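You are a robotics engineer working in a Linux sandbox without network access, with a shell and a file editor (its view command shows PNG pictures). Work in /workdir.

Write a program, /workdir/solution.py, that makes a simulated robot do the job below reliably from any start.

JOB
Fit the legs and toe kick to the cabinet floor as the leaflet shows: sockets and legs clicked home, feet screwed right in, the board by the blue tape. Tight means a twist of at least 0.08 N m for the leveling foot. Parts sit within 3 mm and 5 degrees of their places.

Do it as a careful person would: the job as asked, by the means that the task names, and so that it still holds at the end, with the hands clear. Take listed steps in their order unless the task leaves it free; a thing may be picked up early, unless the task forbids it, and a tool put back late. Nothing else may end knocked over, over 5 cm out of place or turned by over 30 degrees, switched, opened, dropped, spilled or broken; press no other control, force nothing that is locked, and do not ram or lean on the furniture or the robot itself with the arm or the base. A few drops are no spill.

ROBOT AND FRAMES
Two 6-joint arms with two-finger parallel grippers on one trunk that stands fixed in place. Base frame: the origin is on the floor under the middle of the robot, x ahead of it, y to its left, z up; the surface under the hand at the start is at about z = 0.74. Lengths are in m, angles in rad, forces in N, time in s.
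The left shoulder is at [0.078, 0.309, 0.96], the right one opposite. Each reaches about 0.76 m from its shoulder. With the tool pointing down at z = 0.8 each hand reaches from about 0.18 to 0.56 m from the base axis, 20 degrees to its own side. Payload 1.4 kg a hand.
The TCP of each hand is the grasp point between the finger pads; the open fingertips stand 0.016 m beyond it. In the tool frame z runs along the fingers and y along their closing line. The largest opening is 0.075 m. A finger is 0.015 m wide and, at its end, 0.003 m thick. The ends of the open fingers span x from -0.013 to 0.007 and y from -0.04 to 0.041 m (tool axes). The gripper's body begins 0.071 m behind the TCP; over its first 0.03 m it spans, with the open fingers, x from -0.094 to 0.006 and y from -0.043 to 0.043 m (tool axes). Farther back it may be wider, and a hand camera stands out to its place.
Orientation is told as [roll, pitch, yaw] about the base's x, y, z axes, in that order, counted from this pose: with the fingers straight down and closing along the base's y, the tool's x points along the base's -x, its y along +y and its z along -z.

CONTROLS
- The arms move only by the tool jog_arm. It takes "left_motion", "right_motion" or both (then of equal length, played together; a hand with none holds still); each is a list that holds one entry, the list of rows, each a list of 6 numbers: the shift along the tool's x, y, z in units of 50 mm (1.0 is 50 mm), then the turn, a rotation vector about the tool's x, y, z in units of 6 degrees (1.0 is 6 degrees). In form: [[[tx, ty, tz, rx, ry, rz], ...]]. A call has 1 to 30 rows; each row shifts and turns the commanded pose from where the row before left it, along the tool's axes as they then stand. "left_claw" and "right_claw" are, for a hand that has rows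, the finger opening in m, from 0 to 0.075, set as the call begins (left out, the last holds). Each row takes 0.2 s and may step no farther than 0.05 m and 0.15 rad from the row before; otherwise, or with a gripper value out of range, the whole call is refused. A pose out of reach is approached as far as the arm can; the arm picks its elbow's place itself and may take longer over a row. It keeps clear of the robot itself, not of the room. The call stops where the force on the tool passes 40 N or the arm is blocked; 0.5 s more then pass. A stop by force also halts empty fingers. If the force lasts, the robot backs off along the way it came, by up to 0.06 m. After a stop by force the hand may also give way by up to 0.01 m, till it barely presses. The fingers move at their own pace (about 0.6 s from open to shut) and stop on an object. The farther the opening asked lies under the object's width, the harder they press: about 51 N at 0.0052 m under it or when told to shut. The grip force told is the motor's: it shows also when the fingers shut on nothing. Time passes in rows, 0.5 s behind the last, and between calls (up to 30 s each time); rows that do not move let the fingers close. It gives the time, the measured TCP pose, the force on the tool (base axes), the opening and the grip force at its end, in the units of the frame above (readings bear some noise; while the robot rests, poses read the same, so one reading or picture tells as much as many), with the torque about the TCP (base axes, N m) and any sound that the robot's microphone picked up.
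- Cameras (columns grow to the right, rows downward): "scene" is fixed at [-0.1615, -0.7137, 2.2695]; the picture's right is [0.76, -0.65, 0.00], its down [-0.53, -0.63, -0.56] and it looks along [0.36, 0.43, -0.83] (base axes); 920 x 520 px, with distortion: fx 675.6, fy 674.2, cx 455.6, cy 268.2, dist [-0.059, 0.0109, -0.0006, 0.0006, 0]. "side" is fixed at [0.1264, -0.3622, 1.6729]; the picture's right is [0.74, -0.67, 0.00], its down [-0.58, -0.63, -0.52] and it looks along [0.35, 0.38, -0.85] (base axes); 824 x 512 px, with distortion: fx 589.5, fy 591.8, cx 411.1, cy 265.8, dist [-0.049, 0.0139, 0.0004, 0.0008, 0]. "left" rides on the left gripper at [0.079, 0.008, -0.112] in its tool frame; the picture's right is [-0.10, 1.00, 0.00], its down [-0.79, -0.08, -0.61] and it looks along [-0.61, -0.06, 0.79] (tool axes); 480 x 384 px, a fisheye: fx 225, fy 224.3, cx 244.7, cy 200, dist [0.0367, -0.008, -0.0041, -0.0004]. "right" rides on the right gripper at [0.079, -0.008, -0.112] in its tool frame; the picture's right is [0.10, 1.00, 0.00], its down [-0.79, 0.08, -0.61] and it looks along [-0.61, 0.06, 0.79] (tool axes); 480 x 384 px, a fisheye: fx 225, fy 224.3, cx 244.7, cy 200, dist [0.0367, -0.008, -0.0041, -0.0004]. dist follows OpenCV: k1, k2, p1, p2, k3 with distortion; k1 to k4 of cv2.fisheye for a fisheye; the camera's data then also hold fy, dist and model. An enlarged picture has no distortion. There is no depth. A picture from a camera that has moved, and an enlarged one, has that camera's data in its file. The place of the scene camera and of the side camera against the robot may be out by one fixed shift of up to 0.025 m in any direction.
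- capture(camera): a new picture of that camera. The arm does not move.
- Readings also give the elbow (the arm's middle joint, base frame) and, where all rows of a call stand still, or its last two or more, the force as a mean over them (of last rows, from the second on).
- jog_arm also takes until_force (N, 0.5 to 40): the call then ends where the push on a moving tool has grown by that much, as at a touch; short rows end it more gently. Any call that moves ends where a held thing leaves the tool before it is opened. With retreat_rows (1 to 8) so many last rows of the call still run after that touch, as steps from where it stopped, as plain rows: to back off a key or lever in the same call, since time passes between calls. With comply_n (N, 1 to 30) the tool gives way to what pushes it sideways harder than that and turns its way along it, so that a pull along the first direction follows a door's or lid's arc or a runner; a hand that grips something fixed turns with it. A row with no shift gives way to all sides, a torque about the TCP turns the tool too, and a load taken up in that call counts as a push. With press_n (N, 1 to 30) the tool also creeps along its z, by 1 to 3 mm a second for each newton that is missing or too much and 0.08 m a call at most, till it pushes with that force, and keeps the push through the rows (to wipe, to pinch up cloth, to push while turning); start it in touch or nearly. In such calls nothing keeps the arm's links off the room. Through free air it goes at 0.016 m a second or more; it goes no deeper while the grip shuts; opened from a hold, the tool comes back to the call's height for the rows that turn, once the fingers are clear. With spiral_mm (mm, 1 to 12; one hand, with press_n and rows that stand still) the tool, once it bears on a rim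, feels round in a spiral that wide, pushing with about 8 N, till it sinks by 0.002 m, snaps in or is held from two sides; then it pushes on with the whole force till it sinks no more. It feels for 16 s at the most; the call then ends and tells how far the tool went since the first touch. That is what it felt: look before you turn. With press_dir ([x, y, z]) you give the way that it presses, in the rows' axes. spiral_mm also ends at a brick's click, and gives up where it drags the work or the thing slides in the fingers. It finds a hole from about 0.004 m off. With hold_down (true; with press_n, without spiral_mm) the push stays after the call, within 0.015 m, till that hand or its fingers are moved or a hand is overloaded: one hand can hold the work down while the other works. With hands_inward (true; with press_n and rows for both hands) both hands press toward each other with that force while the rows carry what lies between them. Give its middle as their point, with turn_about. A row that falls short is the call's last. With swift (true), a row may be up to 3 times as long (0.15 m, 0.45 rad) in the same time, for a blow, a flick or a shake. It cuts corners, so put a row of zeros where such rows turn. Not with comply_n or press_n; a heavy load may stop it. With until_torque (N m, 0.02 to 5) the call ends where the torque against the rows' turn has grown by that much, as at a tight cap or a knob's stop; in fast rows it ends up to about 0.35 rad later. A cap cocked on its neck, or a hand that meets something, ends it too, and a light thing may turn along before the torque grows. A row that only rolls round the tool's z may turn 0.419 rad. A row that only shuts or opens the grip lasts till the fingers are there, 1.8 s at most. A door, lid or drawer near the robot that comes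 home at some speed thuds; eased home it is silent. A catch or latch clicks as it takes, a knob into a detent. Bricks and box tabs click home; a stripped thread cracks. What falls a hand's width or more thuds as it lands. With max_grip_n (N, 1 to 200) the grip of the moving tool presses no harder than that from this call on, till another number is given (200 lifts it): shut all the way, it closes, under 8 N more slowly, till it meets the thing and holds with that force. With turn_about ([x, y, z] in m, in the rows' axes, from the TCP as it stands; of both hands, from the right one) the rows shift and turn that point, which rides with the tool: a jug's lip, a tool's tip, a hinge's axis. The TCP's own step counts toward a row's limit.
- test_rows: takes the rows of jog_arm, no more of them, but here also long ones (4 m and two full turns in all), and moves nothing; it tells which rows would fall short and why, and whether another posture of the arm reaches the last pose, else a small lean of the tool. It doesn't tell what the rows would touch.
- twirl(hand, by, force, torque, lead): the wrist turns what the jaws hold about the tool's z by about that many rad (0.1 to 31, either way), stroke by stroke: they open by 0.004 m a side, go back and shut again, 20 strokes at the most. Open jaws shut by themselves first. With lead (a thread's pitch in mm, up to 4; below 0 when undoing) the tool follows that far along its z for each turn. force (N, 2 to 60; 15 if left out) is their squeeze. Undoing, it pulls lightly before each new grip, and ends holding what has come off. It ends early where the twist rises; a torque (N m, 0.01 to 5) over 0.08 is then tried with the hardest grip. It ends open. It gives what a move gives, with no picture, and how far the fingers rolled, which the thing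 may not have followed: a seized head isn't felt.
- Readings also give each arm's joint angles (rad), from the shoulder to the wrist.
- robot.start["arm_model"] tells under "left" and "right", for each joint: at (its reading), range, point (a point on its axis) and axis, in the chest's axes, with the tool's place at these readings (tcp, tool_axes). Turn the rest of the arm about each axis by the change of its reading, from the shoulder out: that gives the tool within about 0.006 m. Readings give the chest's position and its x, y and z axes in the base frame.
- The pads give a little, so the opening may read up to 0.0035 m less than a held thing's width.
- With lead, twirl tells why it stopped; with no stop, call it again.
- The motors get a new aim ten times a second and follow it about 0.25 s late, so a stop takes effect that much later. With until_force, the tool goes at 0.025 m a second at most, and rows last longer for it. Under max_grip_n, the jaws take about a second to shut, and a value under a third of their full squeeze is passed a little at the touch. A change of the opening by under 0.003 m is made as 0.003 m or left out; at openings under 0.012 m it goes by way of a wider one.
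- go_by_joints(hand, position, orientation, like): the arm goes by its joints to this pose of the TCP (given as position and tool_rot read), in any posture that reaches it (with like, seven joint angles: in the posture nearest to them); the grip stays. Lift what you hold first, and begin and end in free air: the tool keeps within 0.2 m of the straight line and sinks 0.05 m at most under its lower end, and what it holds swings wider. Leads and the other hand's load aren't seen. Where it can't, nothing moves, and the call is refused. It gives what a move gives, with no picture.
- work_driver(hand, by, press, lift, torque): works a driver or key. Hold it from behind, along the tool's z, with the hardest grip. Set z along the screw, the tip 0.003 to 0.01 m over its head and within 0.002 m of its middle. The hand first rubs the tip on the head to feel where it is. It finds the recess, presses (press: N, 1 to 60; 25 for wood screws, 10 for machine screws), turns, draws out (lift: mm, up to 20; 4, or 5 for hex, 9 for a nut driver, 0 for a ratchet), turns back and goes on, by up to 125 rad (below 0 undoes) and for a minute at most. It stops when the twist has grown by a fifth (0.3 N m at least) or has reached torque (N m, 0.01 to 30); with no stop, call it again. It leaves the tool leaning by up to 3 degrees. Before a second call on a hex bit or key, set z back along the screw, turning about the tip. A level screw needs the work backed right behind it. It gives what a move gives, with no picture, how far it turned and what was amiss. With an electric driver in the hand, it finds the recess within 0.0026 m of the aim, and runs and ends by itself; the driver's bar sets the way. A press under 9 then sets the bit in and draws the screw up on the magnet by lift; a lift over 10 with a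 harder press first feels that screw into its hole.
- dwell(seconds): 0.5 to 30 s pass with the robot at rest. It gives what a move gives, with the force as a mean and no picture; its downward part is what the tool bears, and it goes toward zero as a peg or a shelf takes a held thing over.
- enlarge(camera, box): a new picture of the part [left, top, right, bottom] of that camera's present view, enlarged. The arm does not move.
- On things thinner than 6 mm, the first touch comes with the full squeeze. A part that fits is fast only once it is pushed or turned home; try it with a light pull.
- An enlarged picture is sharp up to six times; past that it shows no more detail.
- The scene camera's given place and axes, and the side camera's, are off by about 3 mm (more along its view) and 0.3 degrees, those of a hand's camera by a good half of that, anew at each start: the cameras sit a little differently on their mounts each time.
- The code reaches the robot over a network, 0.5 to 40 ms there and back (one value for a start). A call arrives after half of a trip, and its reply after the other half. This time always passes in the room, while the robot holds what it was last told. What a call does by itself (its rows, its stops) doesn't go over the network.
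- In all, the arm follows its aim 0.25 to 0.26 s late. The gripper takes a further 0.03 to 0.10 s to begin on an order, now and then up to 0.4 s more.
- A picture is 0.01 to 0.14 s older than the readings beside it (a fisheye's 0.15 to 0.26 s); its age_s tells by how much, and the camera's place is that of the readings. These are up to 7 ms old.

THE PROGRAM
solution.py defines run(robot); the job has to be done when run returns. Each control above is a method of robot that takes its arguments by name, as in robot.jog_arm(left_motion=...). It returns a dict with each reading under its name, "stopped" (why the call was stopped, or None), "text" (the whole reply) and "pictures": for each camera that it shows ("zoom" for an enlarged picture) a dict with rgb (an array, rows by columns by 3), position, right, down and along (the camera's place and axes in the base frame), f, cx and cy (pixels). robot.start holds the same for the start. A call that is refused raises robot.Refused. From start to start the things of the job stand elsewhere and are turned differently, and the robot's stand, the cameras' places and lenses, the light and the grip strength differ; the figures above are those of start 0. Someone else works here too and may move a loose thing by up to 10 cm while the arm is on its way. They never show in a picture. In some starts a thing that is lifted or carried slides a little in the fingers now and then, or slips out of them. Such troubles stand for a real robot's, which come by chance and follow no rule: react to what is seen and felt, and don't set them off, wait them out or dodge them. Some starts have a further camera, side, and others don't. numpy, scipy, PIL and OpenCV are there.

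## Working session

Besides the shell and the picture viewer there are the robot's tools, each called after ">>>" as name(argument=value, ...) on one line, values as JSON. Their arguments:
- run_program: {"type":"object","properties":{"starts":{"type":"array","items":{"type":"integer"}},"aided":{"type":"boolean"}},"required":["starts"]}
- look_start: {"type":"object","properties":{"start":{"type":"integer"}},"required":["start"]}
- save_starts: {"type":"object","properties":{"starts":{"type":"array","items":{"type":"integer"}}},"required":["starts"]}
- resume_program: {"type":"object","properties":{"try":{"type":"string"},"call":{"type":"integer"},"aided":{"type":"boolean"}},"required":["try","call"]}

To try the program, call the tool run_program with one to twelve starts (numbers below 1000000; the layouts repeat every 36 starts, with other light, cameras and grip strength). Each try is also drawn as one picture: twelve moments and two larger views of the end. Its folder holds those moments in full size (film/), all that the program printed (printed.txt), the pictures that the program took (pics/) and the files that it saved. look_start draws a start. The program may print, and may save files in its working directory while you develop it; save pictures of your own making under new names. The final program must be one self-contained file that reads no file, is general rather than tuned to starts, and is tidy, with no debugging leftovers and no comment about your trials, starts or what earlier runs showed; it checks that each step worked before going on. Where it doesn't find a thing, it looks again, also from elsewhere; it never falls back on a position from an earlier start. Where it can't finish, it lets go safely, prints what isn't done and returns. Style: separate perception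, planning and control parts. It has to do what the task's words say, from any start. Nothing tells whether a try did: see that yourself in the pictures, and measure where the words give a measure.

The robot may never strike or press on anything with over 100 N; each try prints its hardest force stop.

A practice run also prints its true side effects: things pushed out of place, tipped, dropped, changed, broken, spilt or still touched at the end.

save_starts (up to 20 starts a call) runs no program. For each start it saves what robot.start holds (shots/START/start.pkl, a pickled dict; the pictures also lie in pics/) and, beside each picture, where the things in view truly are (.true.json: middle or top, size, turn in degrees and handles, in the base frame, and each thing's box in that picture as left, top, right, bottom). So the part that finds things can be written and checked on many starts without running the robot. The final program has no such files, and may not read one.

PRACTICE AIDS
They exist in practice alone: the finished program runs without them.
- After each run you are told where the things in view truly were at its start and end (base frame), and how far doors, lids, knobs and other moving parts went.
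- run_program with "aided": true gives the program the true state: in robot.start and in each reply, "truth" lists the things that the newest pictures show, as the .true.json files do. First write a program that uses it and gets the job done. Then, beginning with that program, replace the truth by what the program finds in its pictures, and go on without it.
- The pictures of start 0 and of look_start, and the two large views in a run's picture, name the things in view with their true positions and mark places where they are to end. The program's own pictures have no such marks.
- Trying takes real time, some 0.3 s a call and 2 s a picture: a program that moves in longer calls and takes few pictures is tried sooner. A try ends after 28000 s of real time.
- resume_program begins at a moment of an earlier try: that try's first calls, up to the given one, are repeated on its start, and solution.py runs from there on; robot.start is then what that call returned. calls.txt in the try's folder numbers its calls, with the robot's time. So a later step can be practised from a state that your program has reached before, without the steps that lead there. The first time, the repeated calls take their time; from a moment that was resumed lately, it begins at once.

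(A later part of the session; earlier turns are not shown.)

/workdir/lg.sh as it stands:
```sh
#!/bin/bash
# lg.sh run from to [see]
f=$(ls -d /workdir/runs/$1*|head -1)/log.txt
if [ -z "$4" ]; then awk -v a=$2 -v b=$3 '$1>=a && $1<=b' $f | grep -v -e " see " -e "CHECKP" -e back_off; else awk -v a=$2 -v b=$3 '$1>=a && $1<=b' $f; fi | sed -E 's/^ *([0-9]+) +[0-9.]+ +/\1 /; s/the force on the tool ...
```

```bash
cd /workdir; cat src/g_job.py; cat q2.py; cat q3.py; cat q1.py; cat ld.py
```

```text
# ======================================================================================
# The job
# ======================================================================================


class Job:
    """Takes the leaflet's steps in their order, and goes on after a setback."""

    TRIES = 10

    def __init__(self, robot):
        self.world = World()
        self.arms = [Arm(robot, side) for side in ("left", "right")]
        self.planner = Planner(self.world, self.arms)
        self.scout = Scout(self.world, self.arms, self.planner)
        self.fitter = Fitter(self.world, self.planner, self.scout)

    @property
    def holder(self):
        return next((arm for arm in self.arms if arm.load), None)

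    # ---------------------------------------------------------------- the steps

    def prepare(self, attempt):
        self.scout.learn_arms()
        self.scout.survey()

    def make_room(self, attempt, board=None):
        """Draw the panel nearer where its far side is at the end of the arms' reach, or the board needs the room."""
        pull = None if attempt else self.planner.panel_pull(board)
        if pull:
            self.fitter.pull_panel(*pull)

    def bring(self, shape, hole, attempt):
        """Make one move toward having a part of that shape in its place."""
        if self.world.last_seen is not None or not self.world.at_hand(shape):
            self.scout.look_into(shape, hole)
            self.scout.find_missing()
        for thing in self.world.at_hand(shape):
            self.scout.learn_ends(thing)
        things = [thing for thing in self.world.at_hand(shape) if thing.ends_known]
        if not things:
            raise Setback(f"no {shape.name} is at hand")
        self.world.move_panel(level(self.world.panel.pose, PANEL_Z))
        home = self.world.home(shape, hole)
        in_place = [thing for thing in things if np.linalg.norm((thing.middle - place_of(home))[:2]) < 30 * MM]
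        on_panel = [thing for thing in things if self.world.support(thing.middle) == PANEL_Z]
        moves = (self.planner.next_move(choice, home, attempt) for choice in (in_place, on_panel, things) if choice)
        move = next(filter(None, moves), None)
        if move is None:
            self.fitter.rake(*self.planner.rake(things))
        elif move.final and shape in CLICKING and attempt % 3 < 2 and move.thing.sunk_into(home):
            self.fitter.press_again(move, hole)
        else:
            self.fitter.take(move)
            if move.final:
                self.fitter.insert(move.arm, hole, 1.2 if attempt or shape is FOOT else 0.5)
            else:
                self.fitter.set_down(move.arm, move.goal)

    def fit(self, shape, hole, attempt):
        for _ in range(8):
            self.bring(shape, hole, attempt)
            if (shape, hole) in self.world.fitted:
                return
        raise Setback(f"no {shape.name} could be brought to its place")

    def screw(self, hole, attempt):
        self.fitter.screw(hole)

    def take_board(self, board, attempt):
        """Take the board; one that no hand can take from behind the panel is first drawn nearer."""
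        for drawn in (False, True):
            plan = self.planner.board_move(board)
            if plan and self.fitter.take_board(*plan):
                return
            if drawn or self.world.support(place_of(board.pose)) == PANEL_Z:
                raise Setback("the board could not be taken")
            self.make_room(0, board)
            self.fitter.draw_board(self.scout.find_board(touched=attempt > 0), 10 + attempt)
            board = self.scout.find_board(touched=True)

    def fit_board(self, attempt):
        """Take the board and put it in. After a setback it may be in its clips already; if in hand, it is taken anew now and then."""
        if attempt % 4 == 3 and self.holder:
            self.fitter.put_aside(self.holder)
        if not self.holder:
            board = self.scout.find_board(touched=attempt > 0)
            miss = place_of(inverse(self.world.home(BOARD, None)) @ board.pose)
            if (np.abs(miss) < np.array([15, 6, 6]) * MM).all() and self.fitter.right_board(board):
                return
            self.take_board(board, attempt)
        self.fitter.insert_board(self.holder)

    # ---------------------------------------------------------------- their order

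    def undone(self):
        """The parts that are not yet home, in the leaflet's order; within one kind, the far places come first."""
        def reach(hole):
            return min(np.linalg.norm(place_of(self.world.home(BOARD, hole)) - arm.linkage.base) for arm in self.arms)

        return [(shape, hole) for shape, holes in PLACES.items()
                for hole in (sorted(holes, key=reach, reverse=True) if self.world.panel else holes)
                if (shape, hole) not in self.world.fitted or shape is FOOT and hole not in self.world.screwed]

    def recover(self):
        """Free the hands after a setback, and find again what has gone astray."""
        for arm in self.arms:
            if arm.load and arm.width < arm.load.width and not arm.holds(arm.load.width):
                self.world.last_seen, arm.load = place_of(arm.pose), None
            self.fitter.back_off(arm)
            if arm.stalls > 2 and not arm.load:
                arm.unwind(PARKED)
        if self.world.panel:
            self.scout.check_panel()
        for arm in self.arms:
            if arm.load and arm.load.thing.shape is not BOARD:
                self.fitter.put_aside(arm)

    def persist(self, step, *args):
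        """Try a step until it works; returns whether it did."""
        for attempt in range(self.TRIES):
            try:
                if attempt:
                    self.recover()
                step(*args, attempt)
                return True
            except (Setback, ValueError) as setback:
                print(f"Setback: {setback}.")
        return False

    def work(self):
        for _ in range(3 * len(self.undone())):
            if any(arm.pops for arm in self.arms):
                self.persist(lambda attempt: self.scout.check_clicked())
            if not self.undone():
                return
            shape, hole = self.undone()[0]
            step = [self.screw, hole] if (shape, hole) in self.world.fitted else [self.fit, shape, hole]
            if not (self.persist(self.fit_board) if shape is BOARD else self.persist(*step)):
                return

    def withdraw(self, attempt):
        """Bring the hands clear of the work, after setting down what they hold."""
        for arm in self.arms:
            if arm.load:
                self.fitter.back_off(arm)
                self.fitter.put_aside(arm)
            self.fitter.back_off(arm)
            self.scout.park(arm)

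    def give_up(self):
        for arm in self.arms:
            with suppress(Setback):
                if arm.load:
                    self.fitter.lower_and_let_go(arm)
                self.fitter.back_off(arm)

    def report(self):
        for shape, hole in self.undone():
            print(f"Not done: the {shape.name}" + (f" at the {hole} hole." if hole else "."))
        if not self.undone():
            print("Done: the sockets, clips, legs, feet and the board are fitted.")


def run(robot):
    job = Job(robot)
    if job.persist(job.prepare) and job.persist(job.make_room):
        job.work()
    if not job.persist(job.withdraw):
        job.give_up()
    job.report()
from ld import *
import glob,re
np.set_printoptions(precision=3,suppress=True,linewidth=200)
for d in sorted(glob.glob('runs/06[34]_start*')):
    r=d[5:]
    try: C=calls(r)
    except Exception: continue
    T={}
    for l in open(d+'/calls.txt'):
        pass
    for i,c in enumerate(C):
        k=c[4];s=c[1]
        m=[y for x,y in k.items() if 'reach' in x]
        if m or (k['stopped'] and 'block' in k['stopped']):
            R=rows_of(c)
            print(r[4:],c[0],s[0],c[5],len(R),'short%.0f'%(np.linalg.norm(place_of(R[-1])-k[s+'_position'])*1e3),(m[0] if m else k['stopped'])[:110])
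from ld import *
import glob,re
np.set_printoptions(precision=0,suppress=True,linewidth=200)
LK={s:Linkage(s) for s in('left','right')}
def pts(s,q):
    L=LK[s];p=L.joint_places(q);T=L.forward(q);t=np.linspace(0,1,12)[:,None]
    hb=apply(T,np.array([-.044,0,-.06]));
    return dict(fore=p[0]+t*(p[1]-p[0]),wr=p[1]+t*(p[2]-p[1]),hand=p[2]+t*(hb-p[2]),cam=apply(T,np.array([[.079,0,-.112]])),fing=hb+t*(place_of(T)-hb))
def mygap(ql,qr):
    out=[]
    for (s,q),(o,p) in((('left',ql),('right',qr)),(('right',qr),('left',ql))):
        balls=hand_balls(0)[2*len(FINGER_BALLS)-1:];P=np.vstack([apply(LK[s].forward(q),balls[:,:3]),link_balls(LK[s],q)[0]]);R=np.r_[balls[:,3]+.004,[.042]*6]
        O=np.vstack([link_balls(LK[o],p)[0],apply(LK[o].forward(p),np.vstack([BODY_BALLS[[1,10,12,14,19],:3],np.zeros(3)]))])
        out.append((np.linalg.norm(P[:,None]-O,axis=-1).min(1)-R).min()-.05)
    return np.array(out)*1e3
def table(ql,qr):
    A,B=pts('left',ql),pts('right',qr)
    return sorted((np.linalg.norm(A[a][:,None]-B[b],axis=-1).min()*1e3,a,b) for a in A for b in B)
def q6(k,s): q=np.array(k[s+'_joint angles']);return q[[0,1,3,4,5,6]]
EV=[];OK=[]
for d in sorted(glob.glob('runs/06[234]_start*')):
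    r=d[5:]
    try: C=calls(r)
    except Exception: continue
    Q={}
    for i,c in enumerate(C):
        k=c[4];s=c[1];Q[s]=q6(k,s)
        if len(Q)<2: continue
        m=[y for x,y in k.items() if 'reach' in x]+[k['stopped'] or '']
        if 'other arm' in m[0]: EV.append((r,c[0],s,Q['left'].copy(),Q['right'].copy(),m[0][:20]))
        elif not('left_motion' in c[3] and 'right_motion' in c[3]): OK.append((r,c[0],s,Q['left'].copy(),Q['right'].copy()))
if __name__=='__main__':
  for r,n,s,ql,qr,m in EV: print(r[9:],n,s[0],mygap(ql,qr),' '.join('%.0f %s-%s'%x for x in table(ql,qr)[:4]),m[:7])
  print()
  L=sorted([(mygap(x[3],x[4]).min(),x) for x in OK[::2] if abs(x[3][0]+1)>.2 and abs(x[4][0]+1)>.2],key=lambda x:x[0]);seen=set()
  for g,(r,n,s,ql,qr) in L:
    if (r,n//40) in seen: continue
    seen.add((r,n//40));print(r[9:],n,s[0],mygap(ql,qr),' '.join('%.0f %s-%s'%x for x in table(ql,qr)[:4]))
    if len(seen)>14: break
from ld import *
np.set_printoptions(precision=3,suppress=True,linewidth=200)
r,a,b=sys.argv[1],int(sys.argv[2]),int(sys.argv[3])
for c in calls(r):
    if a<=c[0]<=b:
        R=rows_of(c);k=c[4];s=c[1]
        print(c[0],s,c[5],len(R),'aim',place_of(R[-1]),'got',np.array(k[s+'_position']),'q',np.array(k[s+'_joint angles']),'el',np.array(k[s+'_elbow']),k['stopped'] and k['stopped'][:70],{x:y for x,y in k.items() if 'reach' in x or 'short' in x})
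# offline state loader: job=load('063_start191',1271)
import sys,os,types,pickle
os.environ['OMP_NUM_THREADS']='1'
from w0 import *
import sol
def unflat(o,seen):
    if isinstance(o,list): return [unflat(v,seen) for v in o]
    if not isinstance(o,tuple): return o
    if o[0]=='SHAPE': return SHAPES[o[1]]
    if o[0]=='DICT': return {unflat(k,seen):unflat(v,seen) for k,v in o[1]}
    if o[0]=='TUP': return tuple(unflat(v,seen) for v in o[1])
    if o[2] not in seen: seen[o[2]]=getattr(sol,o[1])(**{k:unflat(v,seen) for k,v in o[3].items()})
    return seen[o[2]]
START=pickle.load(open('/workdir/shots/0/start.pkl','rb'))
class Fk:
    Refused=KeyError;start=START
    def capture(s,camera): return {'pictures':START['pictures']}
def load(r,n):
    S=pickle.load(open(rundir(r)+'/states.pkl','rb'));n=max(k for k in S if k<=n)
    st=unflat(pickle.loads(S[n]),{});job=Job(Fk());job.world.__dict__.update(st['world'])
    for a,d in zip(job.arms,st['arms']):
        a.linkage.errors=d['linkage']
        for k in d:
            if k not in('robot','linkage','lens'): setattr(a,k,d[k])
    return job
def calls(r): return pickle.load(open(rundir(r)+'/calls.pkl','rb'))
def rows_of(c):
    k,side,aim,kw,rep,who=c;p=aim;out=[]
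    for row in np.array(kw[side+'_motion'][0]):
        st=np.eye(4);st[:3,3]=row[:3]*.05;st[:3,:3]=Rotation.from_rotvec(row[3:]*6*DEG).as_matrix();p=p@st;out.append(p)
    return np.array(out)
def setarm(job,c):
    a=[a for a in job.arms if a.side==c[1]][0];a.note(c[4]);a.aim=a.read_pose;return a
```

```bash
cd /workdir; export OMP_NUM_THREADS=1; python q2.py 2>&1 | cut -c1-220; echo; python q3.py 2>&1 | cut -c1-200
```

```text
start197 510 l travel 6 short14 row 4 (row 4: the arm would meet the robot's body; short by 0.012 m and 0.07 rad)
start197 1221 l bear 27 short13 row 4 (row 4: the arm would meet the robot's body; short by 0.003 m and 0.017 rad)
start197 1224 l bear 4 short18 row 2 (row 2: the arm would meet the robot's body; short by 0.005 m and 0.017 rad)
start197 1228 l bear 27 short11 row 10 (row 10: the arm would meet the robot's body; short by 0.005 m and 0.017 rad)
start197 1231 l bear 5 short17 row 3 (row 3: the arm would meet the robot's body; short by 0.004 m and 0.017 rad)
start197 1232 l bear 4 short25 row 1 (row 1: the arm would meet the robot's body; short by 0.003 m and 0.017 rad)
start198 464 l bear 5 short67 row 3 (row 3: the arm would meet the robot's body; short by 0.005 m and 0.017 rad)
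start198 465 l bear 4 short84 row 1 (row 1: the arm would meet the robot's body; short by 0.009 m and 0.035 rad)
start198 466 l bear 3 short90 row 1 (row 1: the arm would meet the robot's body; short by 0.006 m and 0.035 rad)
start209 625 l travel 21 short9 row 18 (row 18: the arm would meet the robot's body; short by 0.005 m and 0.0 rad)
start209 627 l steer 8 short31 row 2 (row 2: the arm would meet the robot's body; short by 0.004 m and 0.0 rad)
start209 960 l travel 15 short26 row 12 (row 12: the arm would meet the robot's body; short by 0.009 m and 0.0 rad)
start209 968 l travel 22 short19 row 19 (row 19: the arm would meet the robot's body; short by 0.009 m and 0.017 rad)
start209 976 l travel 22 short20 row 19 (row 19: the arm would meet the robot's body; short by 0.008 m and 0.017 rad)
start209 985 l travel 22 short13 row 19 (row 19: the arm would meet the robot's body; short by 0.004 m and 0.0 rad)
start209 987 l steer 10 short38 row 2 (row 2: the arm would meet the robot's body; short by 0.004 m and 0.017 rad)
start209 994 l travel 22 short13 row 20 (row 20: the arm would meet the robot's body; short by 0.007 m and 0.017 rad)
start209 996 l steer 10 short46 row 1 (row 1: the arm would meet the robot's body; short by 0.005 m and 0.017 rad)
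start209 1005 l steer 8 short23 row 3 (row 3: the arm would meet the robot's body; short by 0.005 m and 0.0 rad)
start209 1013 l travel 22 short7 row 20 (row 20: the arm would meet the robot's body; short by 0.003 m and 0.0 rad)
start209 1015 l steer 9 short38 row 1 (row 1: the arm would meet the robot's body; short by 0.004 m and 0.017 rad)
start209 1017 l glide 6 short18 row 4 (row 4: the arm is stretched; short by 0.008 m and 0.0 rad)
start219 1213 r travel 25 short103 row 15 (row 15: the arm would meet the other arm; short by 0.012 m and 0.0 rad)
start219 1216 l glide 10 short45 row 1 (row 1: the arm would meet the other arm; short by 0.005 m and 0.0 rad)
start219 1218 r glide 14 short83 row 12 (row 12: joint 4 at its end (1 is at the shoulder); short by 0.004 m and 0.0 rad)
start219 1246 r travel 24 short103 row 15 (row 15: the arm would meet the other arm; short by 0.02 m and 0.0 rad)
start219 1249 l glide 10 short46 row 1 (row 1: the arm would meet the other arm; short by 0.005 m and 0.0 rad)
start219 1251 r glide 13 short86 row 12 (row 12: joint 4 at its end (1 is at the shoulder); short by 0.008 m and 0.0 rad)
start219 1279 r travel 24 short102 row 15 (row 15: the arm would meet the other arm; short by 0.022 m and 0.0 rad)
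start219 1282 l glide 10 short42 row 1 (row 1: the arm would meet the other arm; short by 0.004 m and 0.0 rad)
start219 1284 r glide 13 short88 row 12 (row 12: joint 4 at its end (1 is at the shoulder); short by 0.006 m and 0.0 rad)
start219 1312 r travel 25 short108 row 15 (row 15: the arm would meet the other arm; short by 0.015 m and 0.0 rad)
start219 1315 l glide 10 short44 row 1 (row 1: the arm would meet the other arm; short by 0.005 m and 0.0 rad)
start219 1317 r glide 14 short76 row 11 (row 11: joint 4 at its end (1 is at the shoulder); short by 0.008 m and 0.0 rad)
start219 1345 r travel 25 short105 row 15 (row 15: the arm would meet the other arm; short by 0.009 m and 0.0 rad)
start219 1348 l glide 10 short44 row 1 (row 1: the arm would meet the other arm; short by 0.005 m and 0.0 rad)
start219 1350 r glide 13 short82 row 11 (row 11: joint 4 at its end (1 is at the shoulder); short by 0.006 m and 0.0 rad)
start219 1378 r travel 24 short102 row 15 (row 15: the arm would meet the other arm; short by 0.02 m and 0.0 rad)
start219 1381 l glide 10 short45 row 1 (row 1: the arm would meet the other arm; short by 0.006 m and 0.0 rad)
start219 1383 r glide 13 short88 row 12 (row 12: joint 4 at its end (1 is at the shoulder); short by 0.005 m and 0.0 rad)
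start219 1411 r travel 24 short102 row 15 (row 15: the arm would meet the other arm; short by 0.019 m and 0.0 rad)
start219 1414 l glide 10 short45 row 1 (row 1: the arm would meet the other arm; short by 0.005 m and 0.0 rad)
start219 1416 r glide 13 short86 row 12 (row 12: joint 4 at its end (1 is at the shoulder); short by 0.007 m and 0.0 rad)
start219 1444 r travel 24 short103 row 15 (row 15: the arm would meet the other arm; short by 0.02 m and 0.0 rad)
start219 1447 l glide 10 short44 row 1 (row 1: the arm would meet the other arm; short by 0.005 m and 0.0 rad)
start219 1449 r glide 13 short88 row 12 (row 12: joint 4 at its end (1 is at the shoulder); short by 0.005 m and 0.0 rad)
start219 1477 r travel 25 short103 row 15 (row 15: the arm would meet the other arm; short by 0.006 m and 0.0 rad)
start219 1480 l glide 10 short44 row 1 (row 1: the arm would meet the other arm; short by 0.004 m and 0.0 rad)
start219 1482 r glide 13 short84 row 12 (row 12: joint 4 at its end (1 is at the shoulder); short by 0.009 m and 0.0 rad)
start219 1510 r travel 24 short102 row 15 (row 15: the arm would meet the other arm; short by 0.02 m and 0.0 rad)
start219 1513 l glide 10 short44 row 1 (row 1: the arm would meet the other arm; short by 0.006 m and 0.0 rad)
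start219 1514 l travel 30 short399 row 1 (row 1: the arm would meet the other arm; short by 0.008 m and 0.0 rad)
start219 1515 l travel 4 short427 row 1 (row 1: the arm would meet the other arm; short by 0.015 m and 0.122 rad)
start219 1517 r glide 13 short91 row 13 (row 13: joint 4 at its end (1 is at the shoulder); short by 0.009 m and 0.0 rad)
start223 1194 l travel 14 short5 row 12 (row 12: the arm would meet the robot's body; short by 0.006 m and 0.052 rad)
start223 1282 l travel 4 short19 row 1 (row 1: the arm would meet the robot's body; short by 0.013 m and 0.07 rad)
start224 400 r travel 26 short22 row 23 (row 23: the arm would meet the other arm; short by 0.005 m and 0.017 rad)
start225 1240 r travel 30 short505 row 2 (row 2: the arm would meet the other arm; short by 0.004 m and 0.0 rad)
start225 1241 r travel 3 short516 row 1 (row 1: the arm would meet the other arm; short by 0.02 m and 0.122 rad)
start225 1243 l travel 20 short71 stopped in row 15 (left hand): the arm was blocked (arm near the other arm); the commanded pose is now the mea
start226 1323 r travel 22 short9 row 20 (row 20: the arm would meet the other arm; short by 0.005 m and 0.0 rad)
start226 1325 r steer 8 short29 row 1 (row 1: the arm would meet the other arm; short by 0.004 m and 0.0 rad)
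start226 1327 r steer 8 short51 row 1 (row 1: the arm would meet the other arm; short by 0.005 m and 0.0 rad)
start226 1354 r travel 22 short12 row 20 (row 20: the arm would meet the other arm; short by 0.008 m and 0.0 rad)
start226 1356 r steer 9 short38 row 1 (row 1: the arm would meet the other arm; short by 0.004 m and 0.0 rad)
start226 1358 r steer 10 short65 row 1 (row 1: the arm would meet the other arm; short by 0.003 m and 0.0 rad)
start226 1385 r travel 22 short12 row 20 (row 20: the arm would meet the other arm; short by 0.005 m and 0.0 rad)
start226 1387 r steer 9 short35 row 1 (row 1: the arm would meet the other arm; short by 0.004 m and 0.0 rad)
start226 1389 r steer 9 short60 row 1 (row 1: the arm would meet the other arm; short by 0.005 m and 0.0 rad)
start226 1441 r steer 6 short15 row 1 (row 1: the arm would meet the other arm; short by 0.004 m and 0.0 rad)
start226 1443 r steer 7 short29 row 1 (row 1: the arm would meet the other arm; short by 0.003 m and 0.0 rad)
start226 1452 r travel 29 short483 row 2 (row 2: the arm would meet the other arm; short by 0.008 m and 0.0 rad)
start226 1454 l travel 20 short93 stopped in row 17 (left hand): the arm was blocked (arm near the other arm); the commanded pose is now the mea
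start226 1487 r travel 22 short12 row 19 (row 19: the arm would meet the other arm; short by 0.003 m and 0.0 rad)
start226 1489 r steer 10 short35 row 1 (row 1: the arm would meet the other arm; short by 0.003 m and 0.0 rad)
start226 1491 r steer 10 short61 row 1 (row 1: the arm would meet the other arm; short by 0.005 m and 0.0 rad)
start226 1518 r travel 22 short17 row 19 (row 19: the arm would meet the other arm; short by 0.007 m and 0.0 rad)
start226 1552 r travel 22 short18 row 19 (row 19: the arm would meet the other arm; short by 0.006 m and 0.0 rad)
start226 1586 r travel 22 short11 row 20 (row 20: the arm would meet the other arm; short by 0.007 m and 0.0 rad)
start226 1588 r steer 9 short35 row 1 (row 1: the arm would meet the other arm; short by 0.004 m and 0.0 rad)
start226 1590 r steer 9 short60 row 1 (row 1: the arm would meet the other arm; short by 0.004 m and 0.0 rad)
start226 1617 r travel 22 short12 row 19 (row 19: the arm would meet the other arm; short by 0.004 m and 0.0 rad)
start226 1619 r steer 9 short37 row 1 (row 1: the arm would meet the other arm; short by 0.004 m and 0.0 rad)
start226 1621 r steer 9 short64 row 1 (row 1: the arm would meet the other arm; short by 0.004 m and 0.0 rad)
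start226 1648 r travel 22 short15 row 20 (row 20: the arm would meet the other arm; short by 0.009 m and 0.0 rad)
start226 1650 r steer 10 short42 row 1 (row 1: the arm would meet the other arm; short by 0.005 m and 0.0 rad)
start226 1652 r steer 10 short71 row 1 (row 1: the arm would meet the other arm; short by 0.005 m and 0.0 rad)
start226 1702 r travel 22 short18 row 19 (row 19: the arm would meet the other arm; short by 0.007 m and 0.0 rad)
start226 1703 l glide 1 short1 row 1 (row 1: the arm would meet the other arm; short by 0.004 m and 0.0 rad)
start226 1705 l glide 10 short44 row 1 (row 1: the arm would meet the other arm; short by 0.004 m and 0.0 rad)
start226 1737 r travel 22 short19 row 19 (row 19: the arm would meet the other arm; short by 0.007 m and 0.0 rad)
start226 1771 r travel 22 short8 row 20 (row 20: the arm would meet the other arm; short by 0.005 m and 0.0 rad)
start226 1773 r steer 8 short30 row 2 (row 2: the arm would meet the other arm; short by 0.003 m and 0.0 rad)
start226 1775 r steer 9 short53 row 1 (row 1: the arm would meet the other arm; short by 0.005 m and 0.0 rad)
start226 1802 r travel 22 short19 row 19 (row 19: the arm would meet the other arm; short by 0.008 m and 0.0 rad)
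start226 1803 l glide 1 short6 row 1 (row 1: the arm would meet the other arm; short by 0.006 m and 0.0 rad)
start226 1805 l glide 10 short45 row 2 (row 2: the arm would meet the other arm; short by 0.005 m and 0.0 rad)
start226 1836 r travel 22 short18 row 19 (row 19: the arm would meet the other arm; short by 0.008 m and 0.0 rad)
start226 1839 l glide 10 short39 row 2 (row 2: the arm would meet the other arm; short by 0.005 m and 0.0 rad)
start226 1870 r travel 22 short16 row 19 (row 19: the arm would meet the other arm; short by 0.005 m and 0.0 rad)
start226 1871 l glide 1 short2 row 1 (row 1: the arm would meet the other arm; short by 0.004 m and 0.0 rad)

219 1213 r [26. 37.] 134 fore-hand 134 fore-wr 134 wr-hand 134 wr-wr row 15 
219 1216 l [26. 37.] 134 fore-hand 134 fore-wr 134 wr-hand 134 wr-wr row 1 (
219 1246 r [28. 38.] 135 fore-hand 135 fore-wr 135 wr-hand 135 wr-wr row 15 
219 1249 l [29. 40.] 137 fore-hand 137 fore-wr 137 wr-hand 137 wr-wr row 1 (
219 1279 r [27. 37.] 134 fore-hand 134 fore-wr 134 wr-hand 134 wr-wr row 15 
219 1282 l [27. 37.] 134 fore-hand 134 fore-wr 134 wr-hand 134 wr-wr row 1 (
219 1312 r [28. 39.] 136 fore-hand 136 fore-wr 136 wr-hand 136 wr-wr row 15 
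219 1315 l [29. 40.] 137 fore-hand 137 fore-wr 137 wr-hand 137 wr-wr row 1 (
219 1345 r [26. 38.] 135 fore-hand 135 fore-wr 135 wr-hand 135 wr-wr row 15 
219 1348 l [26. 38.] 135 fore-hand 135 fore-wr 135 wr-hand 135 wr-wr row 1 (
219 1378 r [28. 37.] 134 wr-hand 134 wr-wr 134 fore-hand 134 fore-wr row 15 
219 1381 l [28. 37.] 134 fore-hand 134 fore-wr 134 wr-hand 134 wr-wr row 1 (
219 1411 r [28. 38.] 135 fore-hand 135 fore-wr 135 wr-hand 135 wr-wr row 15 
219 1414 l [28. 38.] 135 fore-hand 135 fore-wr 135 wr-hand 135 wr-wr row 1 (
219 1444 r [27. 36.] 133 fore-hand 133 fore-wr 133 wr-hand 133 wr-wr row 15 
219 1447 l [27. 36.] 133 fore-hand 133 fore-wr 133 wr-hand 133 wr-wr row 1 (
219 1477 r [27. 38.] 135 fore-hand 135 fore-wr 135 wr-hand 135 wr-wr row 15 
219 1480 l [27. 38.] 135 fore-hand 135 fore-wr 135 wr-hand 135 wr-wr row 1 (
219 1510 r [26. 37.] 134 fore-hand 134 fore-wr 134 wr-hand 134 wr-wr row 15 
219 1513 l [25. 36.] 133 fore-hand 133 fore-wr 133 wr-hand 133 wr-wr row 1 (
219 1514 l [25. 36.] 133 fore-hand 133 fore-wr 133 wr-hand 133 wr-wr row 1 (
219 1515 l [25. 36.] 133 fore-hand 133 fore-wr 133 wr-hand 133 wr-wr row 1 (
224 400 r [-11.  52.] 62 cam-fing 113 cam-hand 143 fore-fing 147 fore-hand row 23 
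225 1240 r [38. 38.] 145 hand-hand 145 hand-wr 145 wr-hand 145 wr-wr row 2 (
225 1241 r [38. 38.] 145 hand-hand 145 hand-wr 145 wr-hand 145 wr-wr row 1 (
225 1243 l [32. 38.] 132 fing-fore 132 fing-wr 132 hand-fore 132 hand-wr stopped
226 1323 r [29. 38.] 138 hand-hand 138 hand-wr 138 wr-hand 138 wr-wr row 20 
226 1325 r [29. 38.] 138 hand-hand 138 hand-wr 138 wr-hand 138 wr-wr row 1 (
226 1327 r [28. 38.] 138 hand-hand 138 hand-wr 138 wr-hand 138 wr-wr row 1 (
226 1354 r [30. 41.] 141 wr-hand 141 wr-wr 141 hand-hand 141 hand-wr row 20 
226 1356 r [30. 41.] 141 wr-hand 141 wr-wr 141 hand-hand 141 hand-wr row 1 (
226 1358 r [30. 41.] 141 wr-hand 141 wr-wr 141 hand-hand 141 hand-wr row 1 (
226 1385 r [30. 39.] 139 hand-hand 139 hand-wr 139 wr-hand 139 wr-wr row 20 
226 1387 r [30. 39.] 139 hand-hand 139 hand-wr 139 wr-hand 139 wr-wr row 1 (
226 1389 r [30. 39.] 139 hand-hand 139 hand-wr 139 wr-hand 139 wr-wr row 1 (
226 1441 r [30. 37.] 139 hand-hand 139 hand-wr 139 wr-hand 139 wr-wr row 1 (
226 1443 r [29. 36.] 138 hand-hand 138 hand-wr 138 wr-hand 138 wr-wr row 1 (
226 1452 r [34. 44.] 143 wr-hand 143 wr-wr 143 hand-hand 143 hand-wr row 2 (
226 1454 l [71. 44.] 136 fing-wr 136 fing-fore 152 fing-hand 161 hand-fore stopped
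226 1487 r [30. 40.] 139 hand-hand 139 hand-wr 139 wr-hand 139 wr-wr row 19 
226 1489 r [30. 40.] 139 hand-hand 139 hand-wr 139 wr-hand 139 wr-wr row 1 (
226 1491 r [30. 40.] 139 hand-hand 139 hand-wr 139 wr-hand 139 wr-wr row 1 (
226 1518 r [30. 43.] 141 wr-hand 141 wr-wr 141 hand-hand 141 hand-wr row 19 
226 1552 r [29. 42.] 140 wr-hand 140 wr-wr 140 hand-hand 140 hand-wr row 19 
226 1586 r [30. 41.] 141 wr-hand 141 wr-wr 141 hand-hand 141 hand-wr row 20 
226 1588 r [30. 41.] 141 wr-hand 141 wr-wr 141 hand-hand 141 hand-wr row 1 (
226 1590 r [30. 41.] 141 wr-hand 141 wr-wr 141 hand-hand 141 hand-wr row 1 (
226 1617 r [30. 42.] 140 wr-hand 140 wr-wr 140 hand-hand 140 hand-wr row 19 
226 1619 r [30. 42.] 140 wr-hand 140 wr-wr 140 hand-hand 140 hand-wr row 1 (
226 1621 r [30. 42.] 140 wr-hand 140 wr-wr 140 hand-hand 140 hand-wr row 1 (
226 1648 r [28. 40.] 138 wr-hand 138 wr-wr 139 hand-hand 139 hand-wr row 20 
226 1650 r [28. 40.] 138 wr-hand 138 wr-wr 138 hand-hand 138 hand-wr row 1 (
226 1652 r [28. 40.] 138 wr-hand 138 wr-wr 138 hand-hand 138 hand-wr row 1 (
226 1702 r [30. 43.] 141 wr-hand 141 wr-wr 142 hand-hand 142 hand-wr row 19 
226 1703 l [30. 44.] 141 wr-hand 141 wr-wr 142 hand-hand 142 hand-wr row 1 (
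226 1705 l [28. 42.] 140 wr-hand 140 wr-wr 140 hand-hand 140 hand-wr row 1 (
226 1737 r [30. 43.] 141 wr-hand 141 wr-wr 142 hand-hand 142 hand-wr row 19 
226 1771 r [31. 41.] 141 hand-hand 141 hand-wr 141 wr-hand 141 wr-wr row 20 
226 1773 r [31. 41.] 141 hand-hand 141 hand-wr 141 wr-hand 141 wr-wr row 2 (
226 1775 r [31. 41.] 141 hand-hand 141 hand-wr 141 wr-hand 141 wr-wr row 1 (
226 1802 r [30. 44.] 141 wr-hand 141 wr-wr 142 hand-hand 142 hand-wr row 19 
226 1803 l [30. 44.] 142 wr-hand 142 wr-wr 142 hand-hand 142 hand-wr row 1 (
226 1805 l [29. 43.] 141 wr-hand 141 wr-wr 141 hand-hand 141 hand-wr row 2 (
226 1836 r [29. 43.] 140 wr-hand 140 wr-wr 141 hand-hand 141 hand-wr row 19 
226 1839 l [31. 44.] 142 wr-hand 142 wr-wr 142 hand-hand 142 hand-wr row 2 (
226 1870 r [29. 41.] 139 wr-hand 139 wr-wr 140 hand-hand 140 hand-wr row 19 
226 1871 l [29. 42.] 139 wr-hand 139 wr-wr 140 hand-hand 140 hand-wr row 1 (

187 625 l [-12.  52.] 70 cam-fing 119 cam-hand 177 hand-fing 178 wr-fing
187 594 r [-12.  52.] 71 cam-fing 119 cam-hand 177 hand-fing 178 wr-fing
187 663 l [-7. 32.] 72 cam-fing 103 cam-hand 182 fing-fing 185 hand-fing
224 898 l [ 1. 43.] 81 cam-fing 115 cam-hand 195 hand-fing 195 wr-fing
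224 819 r [ 1. 43.] 82 cam-fing 115 cam-hand 196 hand-fing 196 wr-fing
224 854 l [ 1. 42.] 82 cam-fing 115 cam-hand 196 hand-fing 197 wr-fing
218 635 r [34. 13.] 126 fing-hand 126 hand-hand 127 fing-wr 127 hand-wr
225 576 l [37. 15.] 125 fing-hand 130 fing-wr 131 hand-wr 132 hand-hand
225 637 r [38. 15.] 125 fing-hand 130 fing-wr 131 hand-wr 132 fing-fing
218 577 r [35. 16.] 127 fing-wr 127 hand-wr 128 fing-hand 129 hand-hand
225 643 r [39. 17.] 127 fing-hand 132 fing-wr 133 hand-wr 134 hand-hand
219 606 l [44. 18.] 127 fing-hand 133 fing-fing 134 fing-wr 135 hand-wr
218 559 r [34. 18.] 128 fing-wr 128 hand-wr 128 fing-hand 129 hand-hand
219 649 r [43. 18.] 128 fing-hand 133 fing-wr 135 hand-wr 135 fing-fing
216 895 l [24. 50.] 104 cam-fing 129 cam-hand 212 fing-fing 215 hand-fing
```

```bash
cd /workdir; export OMP_NUM_THREADS=1; python q1.py 064_start223 530 545 | cut -c1-250; ./lg.sh 064_start223 528 546 | cut -c1-200; grep -n "class World" -A95 src/a_base.py
```

```text
530 left let_go 5 aim [0.33  0.543 0.823] got [0.331 0.542 0.821] q [-0.284  1.045  0.     1.515  1.216  2.519 -0.948] el [0.298 0.37  1.092] None {}
531 left glide 9 aim [0.33  0.543 0.872] got [0.33  0.541 0.867] q [-0.283  0.927  0.     1.534  1.321  2.52  -0.946] el [0.282 0.364 1.118] None {}
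534 left travel 30 aim [0.193 0.629 0.952] got [0.193 0.628 0.951] q [-1.206  0.532  0.     1.271  1.374  1.543  0.051] el [0.115 0.444 1.187] None {}
535 left travel 8 aim [0.226 0.709 0.805] got [0.226 0.708 0.806] q [-1.203  1.028  0.     0.993  1.157  1.543  0.058] el [0.149 0.529 1.096] None {}
537 left steer 9 aim [0.224 0.708 0.768] got [0.224 0.707 0.769] q [-1.203  1.066  0.     1.066  1.042  1.543  0.056] el [0.15  0.534 1.088] None {}
539 left grip 5 aim [0.224 0.708 0.768] got [0.224 0.707 0.768] q [-1.203  1.066  0.     1.068  1.038  1.543  0.056] el [0.15  0.534 1.087] None {}
540 left glide 6 aim [0.224 0.708 0.798] got [0.225 0.708 0.797] q [-1.204  1.028  0.     1.025  1.121  1.541  0.058] el [0.148 0.53  1.096] None {}
542 left travel 29 aim [0.292 0.407 0.8  ] got [0.225 0.615 0.884] q [-1.087  0.571  0.     1.478  1.129  1.541 -0.108] el [0.136 0.444 1.182] stopped in row 6 (left hand): the held thing left the tool; the comman {}
543 left glide 1 aim [0.225 0.615 0.885] got [0.225 0.615 0.885] q [-1.089  0.571  0.     1.475  1.131  1.541 -0.108] el [0.136 0.444 1.182] None {}
544 left glide 1 aim [0.225 0.616 0.885] got [0.225 0.616 0.885] q [-1.091  0.571  0.     1.473  1.133  1.541 -0.108] el [0.135 0.444 1.182] None {}
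545 right glide 1 aim [ 0.178 -0.504  1.018] got [ 0.175 -0.505  1.016] q [-1.056 -0.183  0.     1.833  1.253  1.571 -0.033] el [ 0.046 -0.276  1.22 ] None {}
533 height_of_fitted > h 0.2
533 take left leg@[217.9 746.4 759.4]/89 c13.6 lean1 al90 stage[280.4 426.7 773.9]
538 close_in > [0.9 -0.9 0.6][0.2 0.0 -0.1]
539 grip > w 30.9
541 seat 0.0 True [0.1 -0.3 -0.9][-0.0 -0.1 -0.1] 
541 set_down left
542 ! 6 (left hand): the held thing left the tool; the commanded p | thud [[-1.0, 0.5, -0.1]]
542 PRINT Setback: the left arm did not get through (stopped in row 6 (left hand): the held thing left the tool; the commanded pose is now the measure
546 check_panel
285:class World:
286-    """What the robot believes to be where."""
287-
288-    def __init__(self):
289-        self.panel = None
290-        self.panel_origin = None  # where it lay at first
291-        self.loose = []
292-        self.fitted = {}  # (shape, hole) -> Thing; the board has no hole
293-        self.last_seen = None  # where a part that has gone astray was last seen
294-        self.let_downs = []  # spots at which a closer look did not bear a part out
295-        self.turned = dict.fromkeys(HOLES, 0.0)  # how far each foot has been turned
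296-        self.tight = set()  # the holes whose feet are tight
297-        self.screwed = set()  # those at which, besides, any clip stands right
298-        self.fixtures = [Thing(ROBOT_BEAM, np.eye(4))]
299-        self.ground = TABLE_Z + 0.09  # the hands stay over this height until the table has been looked over
300-
301-    def things(self, without=()):
302-        every = self.fixtures + self.loose + list(self.fitted.values()) + ([self.panel] if self.panel else [])
303-        return [thing for thing in every if thing not in without]
304-
305-    @contextmanager
306-    def hands_over(self, height):
307-        """Keep the hands that far over the table, on which things may stand unknown."""
308-        ground, self.ground = self.ground, max(self.ground, TABLE_Z + height)
309-        try:
310-            yield
311-        finally:
312-            self.ground = ground
313-
314-    def lose(self, thing):
315-        """Strike a thing off, to be looked for again."""
316-        self.loose = [other for other in self.loose if other is not thing]
317-        self.last_seen = thing.middle
318-
319-    def misleading(self, spot):
320-        """Whether something at a spot has more than once been taken for a part."""
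321-        return sum(np.linalg.norm(spot - other) < 25 * MM for other in self.let_downs) > 1
322-
323-    def unfit(self, shape, hole):
324-        """Note that a part is not home, though it should still be at its place."""
325-        self.loose.append(self.fitted.pop((shape, hole)))
326-
327-    def at_hand(self, shape):
328-        return [thing for thing in self.loose if thing.shape is shape]
329-
330-    def missing(self, shape):
331-        """How many parts of a shape are not accounted for."""
332-        return len(PLACES[shape]) - sum(thing.shape is shape for thing in self.things())
333-
334-    def home(self, shape, hole):
335-        """The pose in which a part is to end."""
336-        x, y = np.array(HOLES[hole]) * MM if hole else (0.0, HOLES[CLIP_HOLES[0]][1] * MM + CHANNEL)
337-        return self.panel.pose @ shift(x, y, HOME_HEIGHT[shape])
338-
339-    def move_panel(self, pose):
340-        for thing in self.fitted.values():
341-            thing.pose = pose @ inverse(self.panel.pose) @ thing.pose
342-        self.panel.pose = pose
343-
344-    def support(self, spot):
345-        """Height of the surface under a spot."""
346-        local = apply(inverse(level(self.panel.pose, PANEL_Z)), np.r_[spot[:2], PANEL_Z])
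347-        return PANEL_Z if PANEL.distance(local) < 1e-6 else TABLE_Z
348-
349-
350-# The hand in its tool frame, in millimetres: a finger's outline as x, z and thickness, and the body.
351-FINGER = np.array([(-6, 16, 3), (7, 16, 3), (7, -10, 8), (-28, -10, 8), (-50, -35, 19), (7, -50, 26), (-70, -47, 26),
352-                   (-95, -55, 26), (-95, -72, 26), (7, -72, 26)]) * MM
353-HAND_BODY = Solid((-95, 9), (-50, 50), (-125, -66))
354-FINGER_BALLS = np.array([(-4.5, 14.5, 1.5), (5.5, 14.5, 1.5), (4.5, 5, 2.5), (-12, 5, 2.5), (3.5, -7, 3.5), (-21, -7, 3.5),
355-                         (1, -20, 6), (-14, -20, 6), (-29, -20, 6), (-3, -36, 10), (-21, -36, 10), (-38, -36, 10),
356-                         (-5, -55, 12), (-27, -55, 12), (-50, -55, 12), (-70, -58, 11), (-87, -62, 8)]) * MM
357-BODY_BALLS = np.array([(x, y, -78, 14) for x in (-6, -31, -56, -81) for y in (-31, 0, 31)] + [
358-    (-44, 0, -110, 34), (-44, 0, -140, 34), (-44, 0, -170, 42), (-84, 0, -101, 16), (10, 0, -126, 12), (35, 0, -126, 12),
359-    (60, 0, -126, 12), (88, 4, -123, 16), (88, -4, -123, 16)]) * MM
360-HAND = Shape("hand", [HAND_BODY, Solid((-40, 9), (-18, 18), (-66, 16)), Solid((-85, 105), (-30, 30), (-170, -100))], spacing=99)
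361-LINK = Shape("link", [Solid((-42, 42), (-42, 42), (-42, 42))], spacing=99)
362-WIDEST = 0.075
363-FINGERTIP = np.array([0, 0, 16]) * MM
364-SHUT_TIPS = np.array(list(itertools.product((-6, 7), (-3, 3), (16,)))) * MM
365-
366-
367-def hand_balls(opening):
368-    """Rows of x, y, z and radius that fill out the hand."""
369-    x, z, radius = FINGER_BALLS.T
370-    return np.vstack([np.c_[x, side * (opening / 2 + radius), z, radius] for side in (-1, 1)] + [BODY_BALLS])
371-
372-
373-class Linkage:
374-    """An arm's geometry, and how its true joints and camera differ from those that are read."""
375-
376-    SHOULDER_Z, SHOULDER_OUT, UPPER, LOWER, BEND, WRIST = 0.96, 0.02, 0.264, 0.25224, 0.24017, 0.0741
377-    TOOL = np.array([0.0439, 0.0, 0.1663])
378-    LOW = np.array([-2.583, -1.536, BEND + 0.12, -1.536, 0.035, -2.059])
379-    HIGH = np.array([3.019, 2.059, 2.97, 1.536, 3.107, 2.059])
380-    FOLD = np.array([0, -0.49, 1, -0.51, 0, 0])  # bends the elbow so that the hand draws straight in
```

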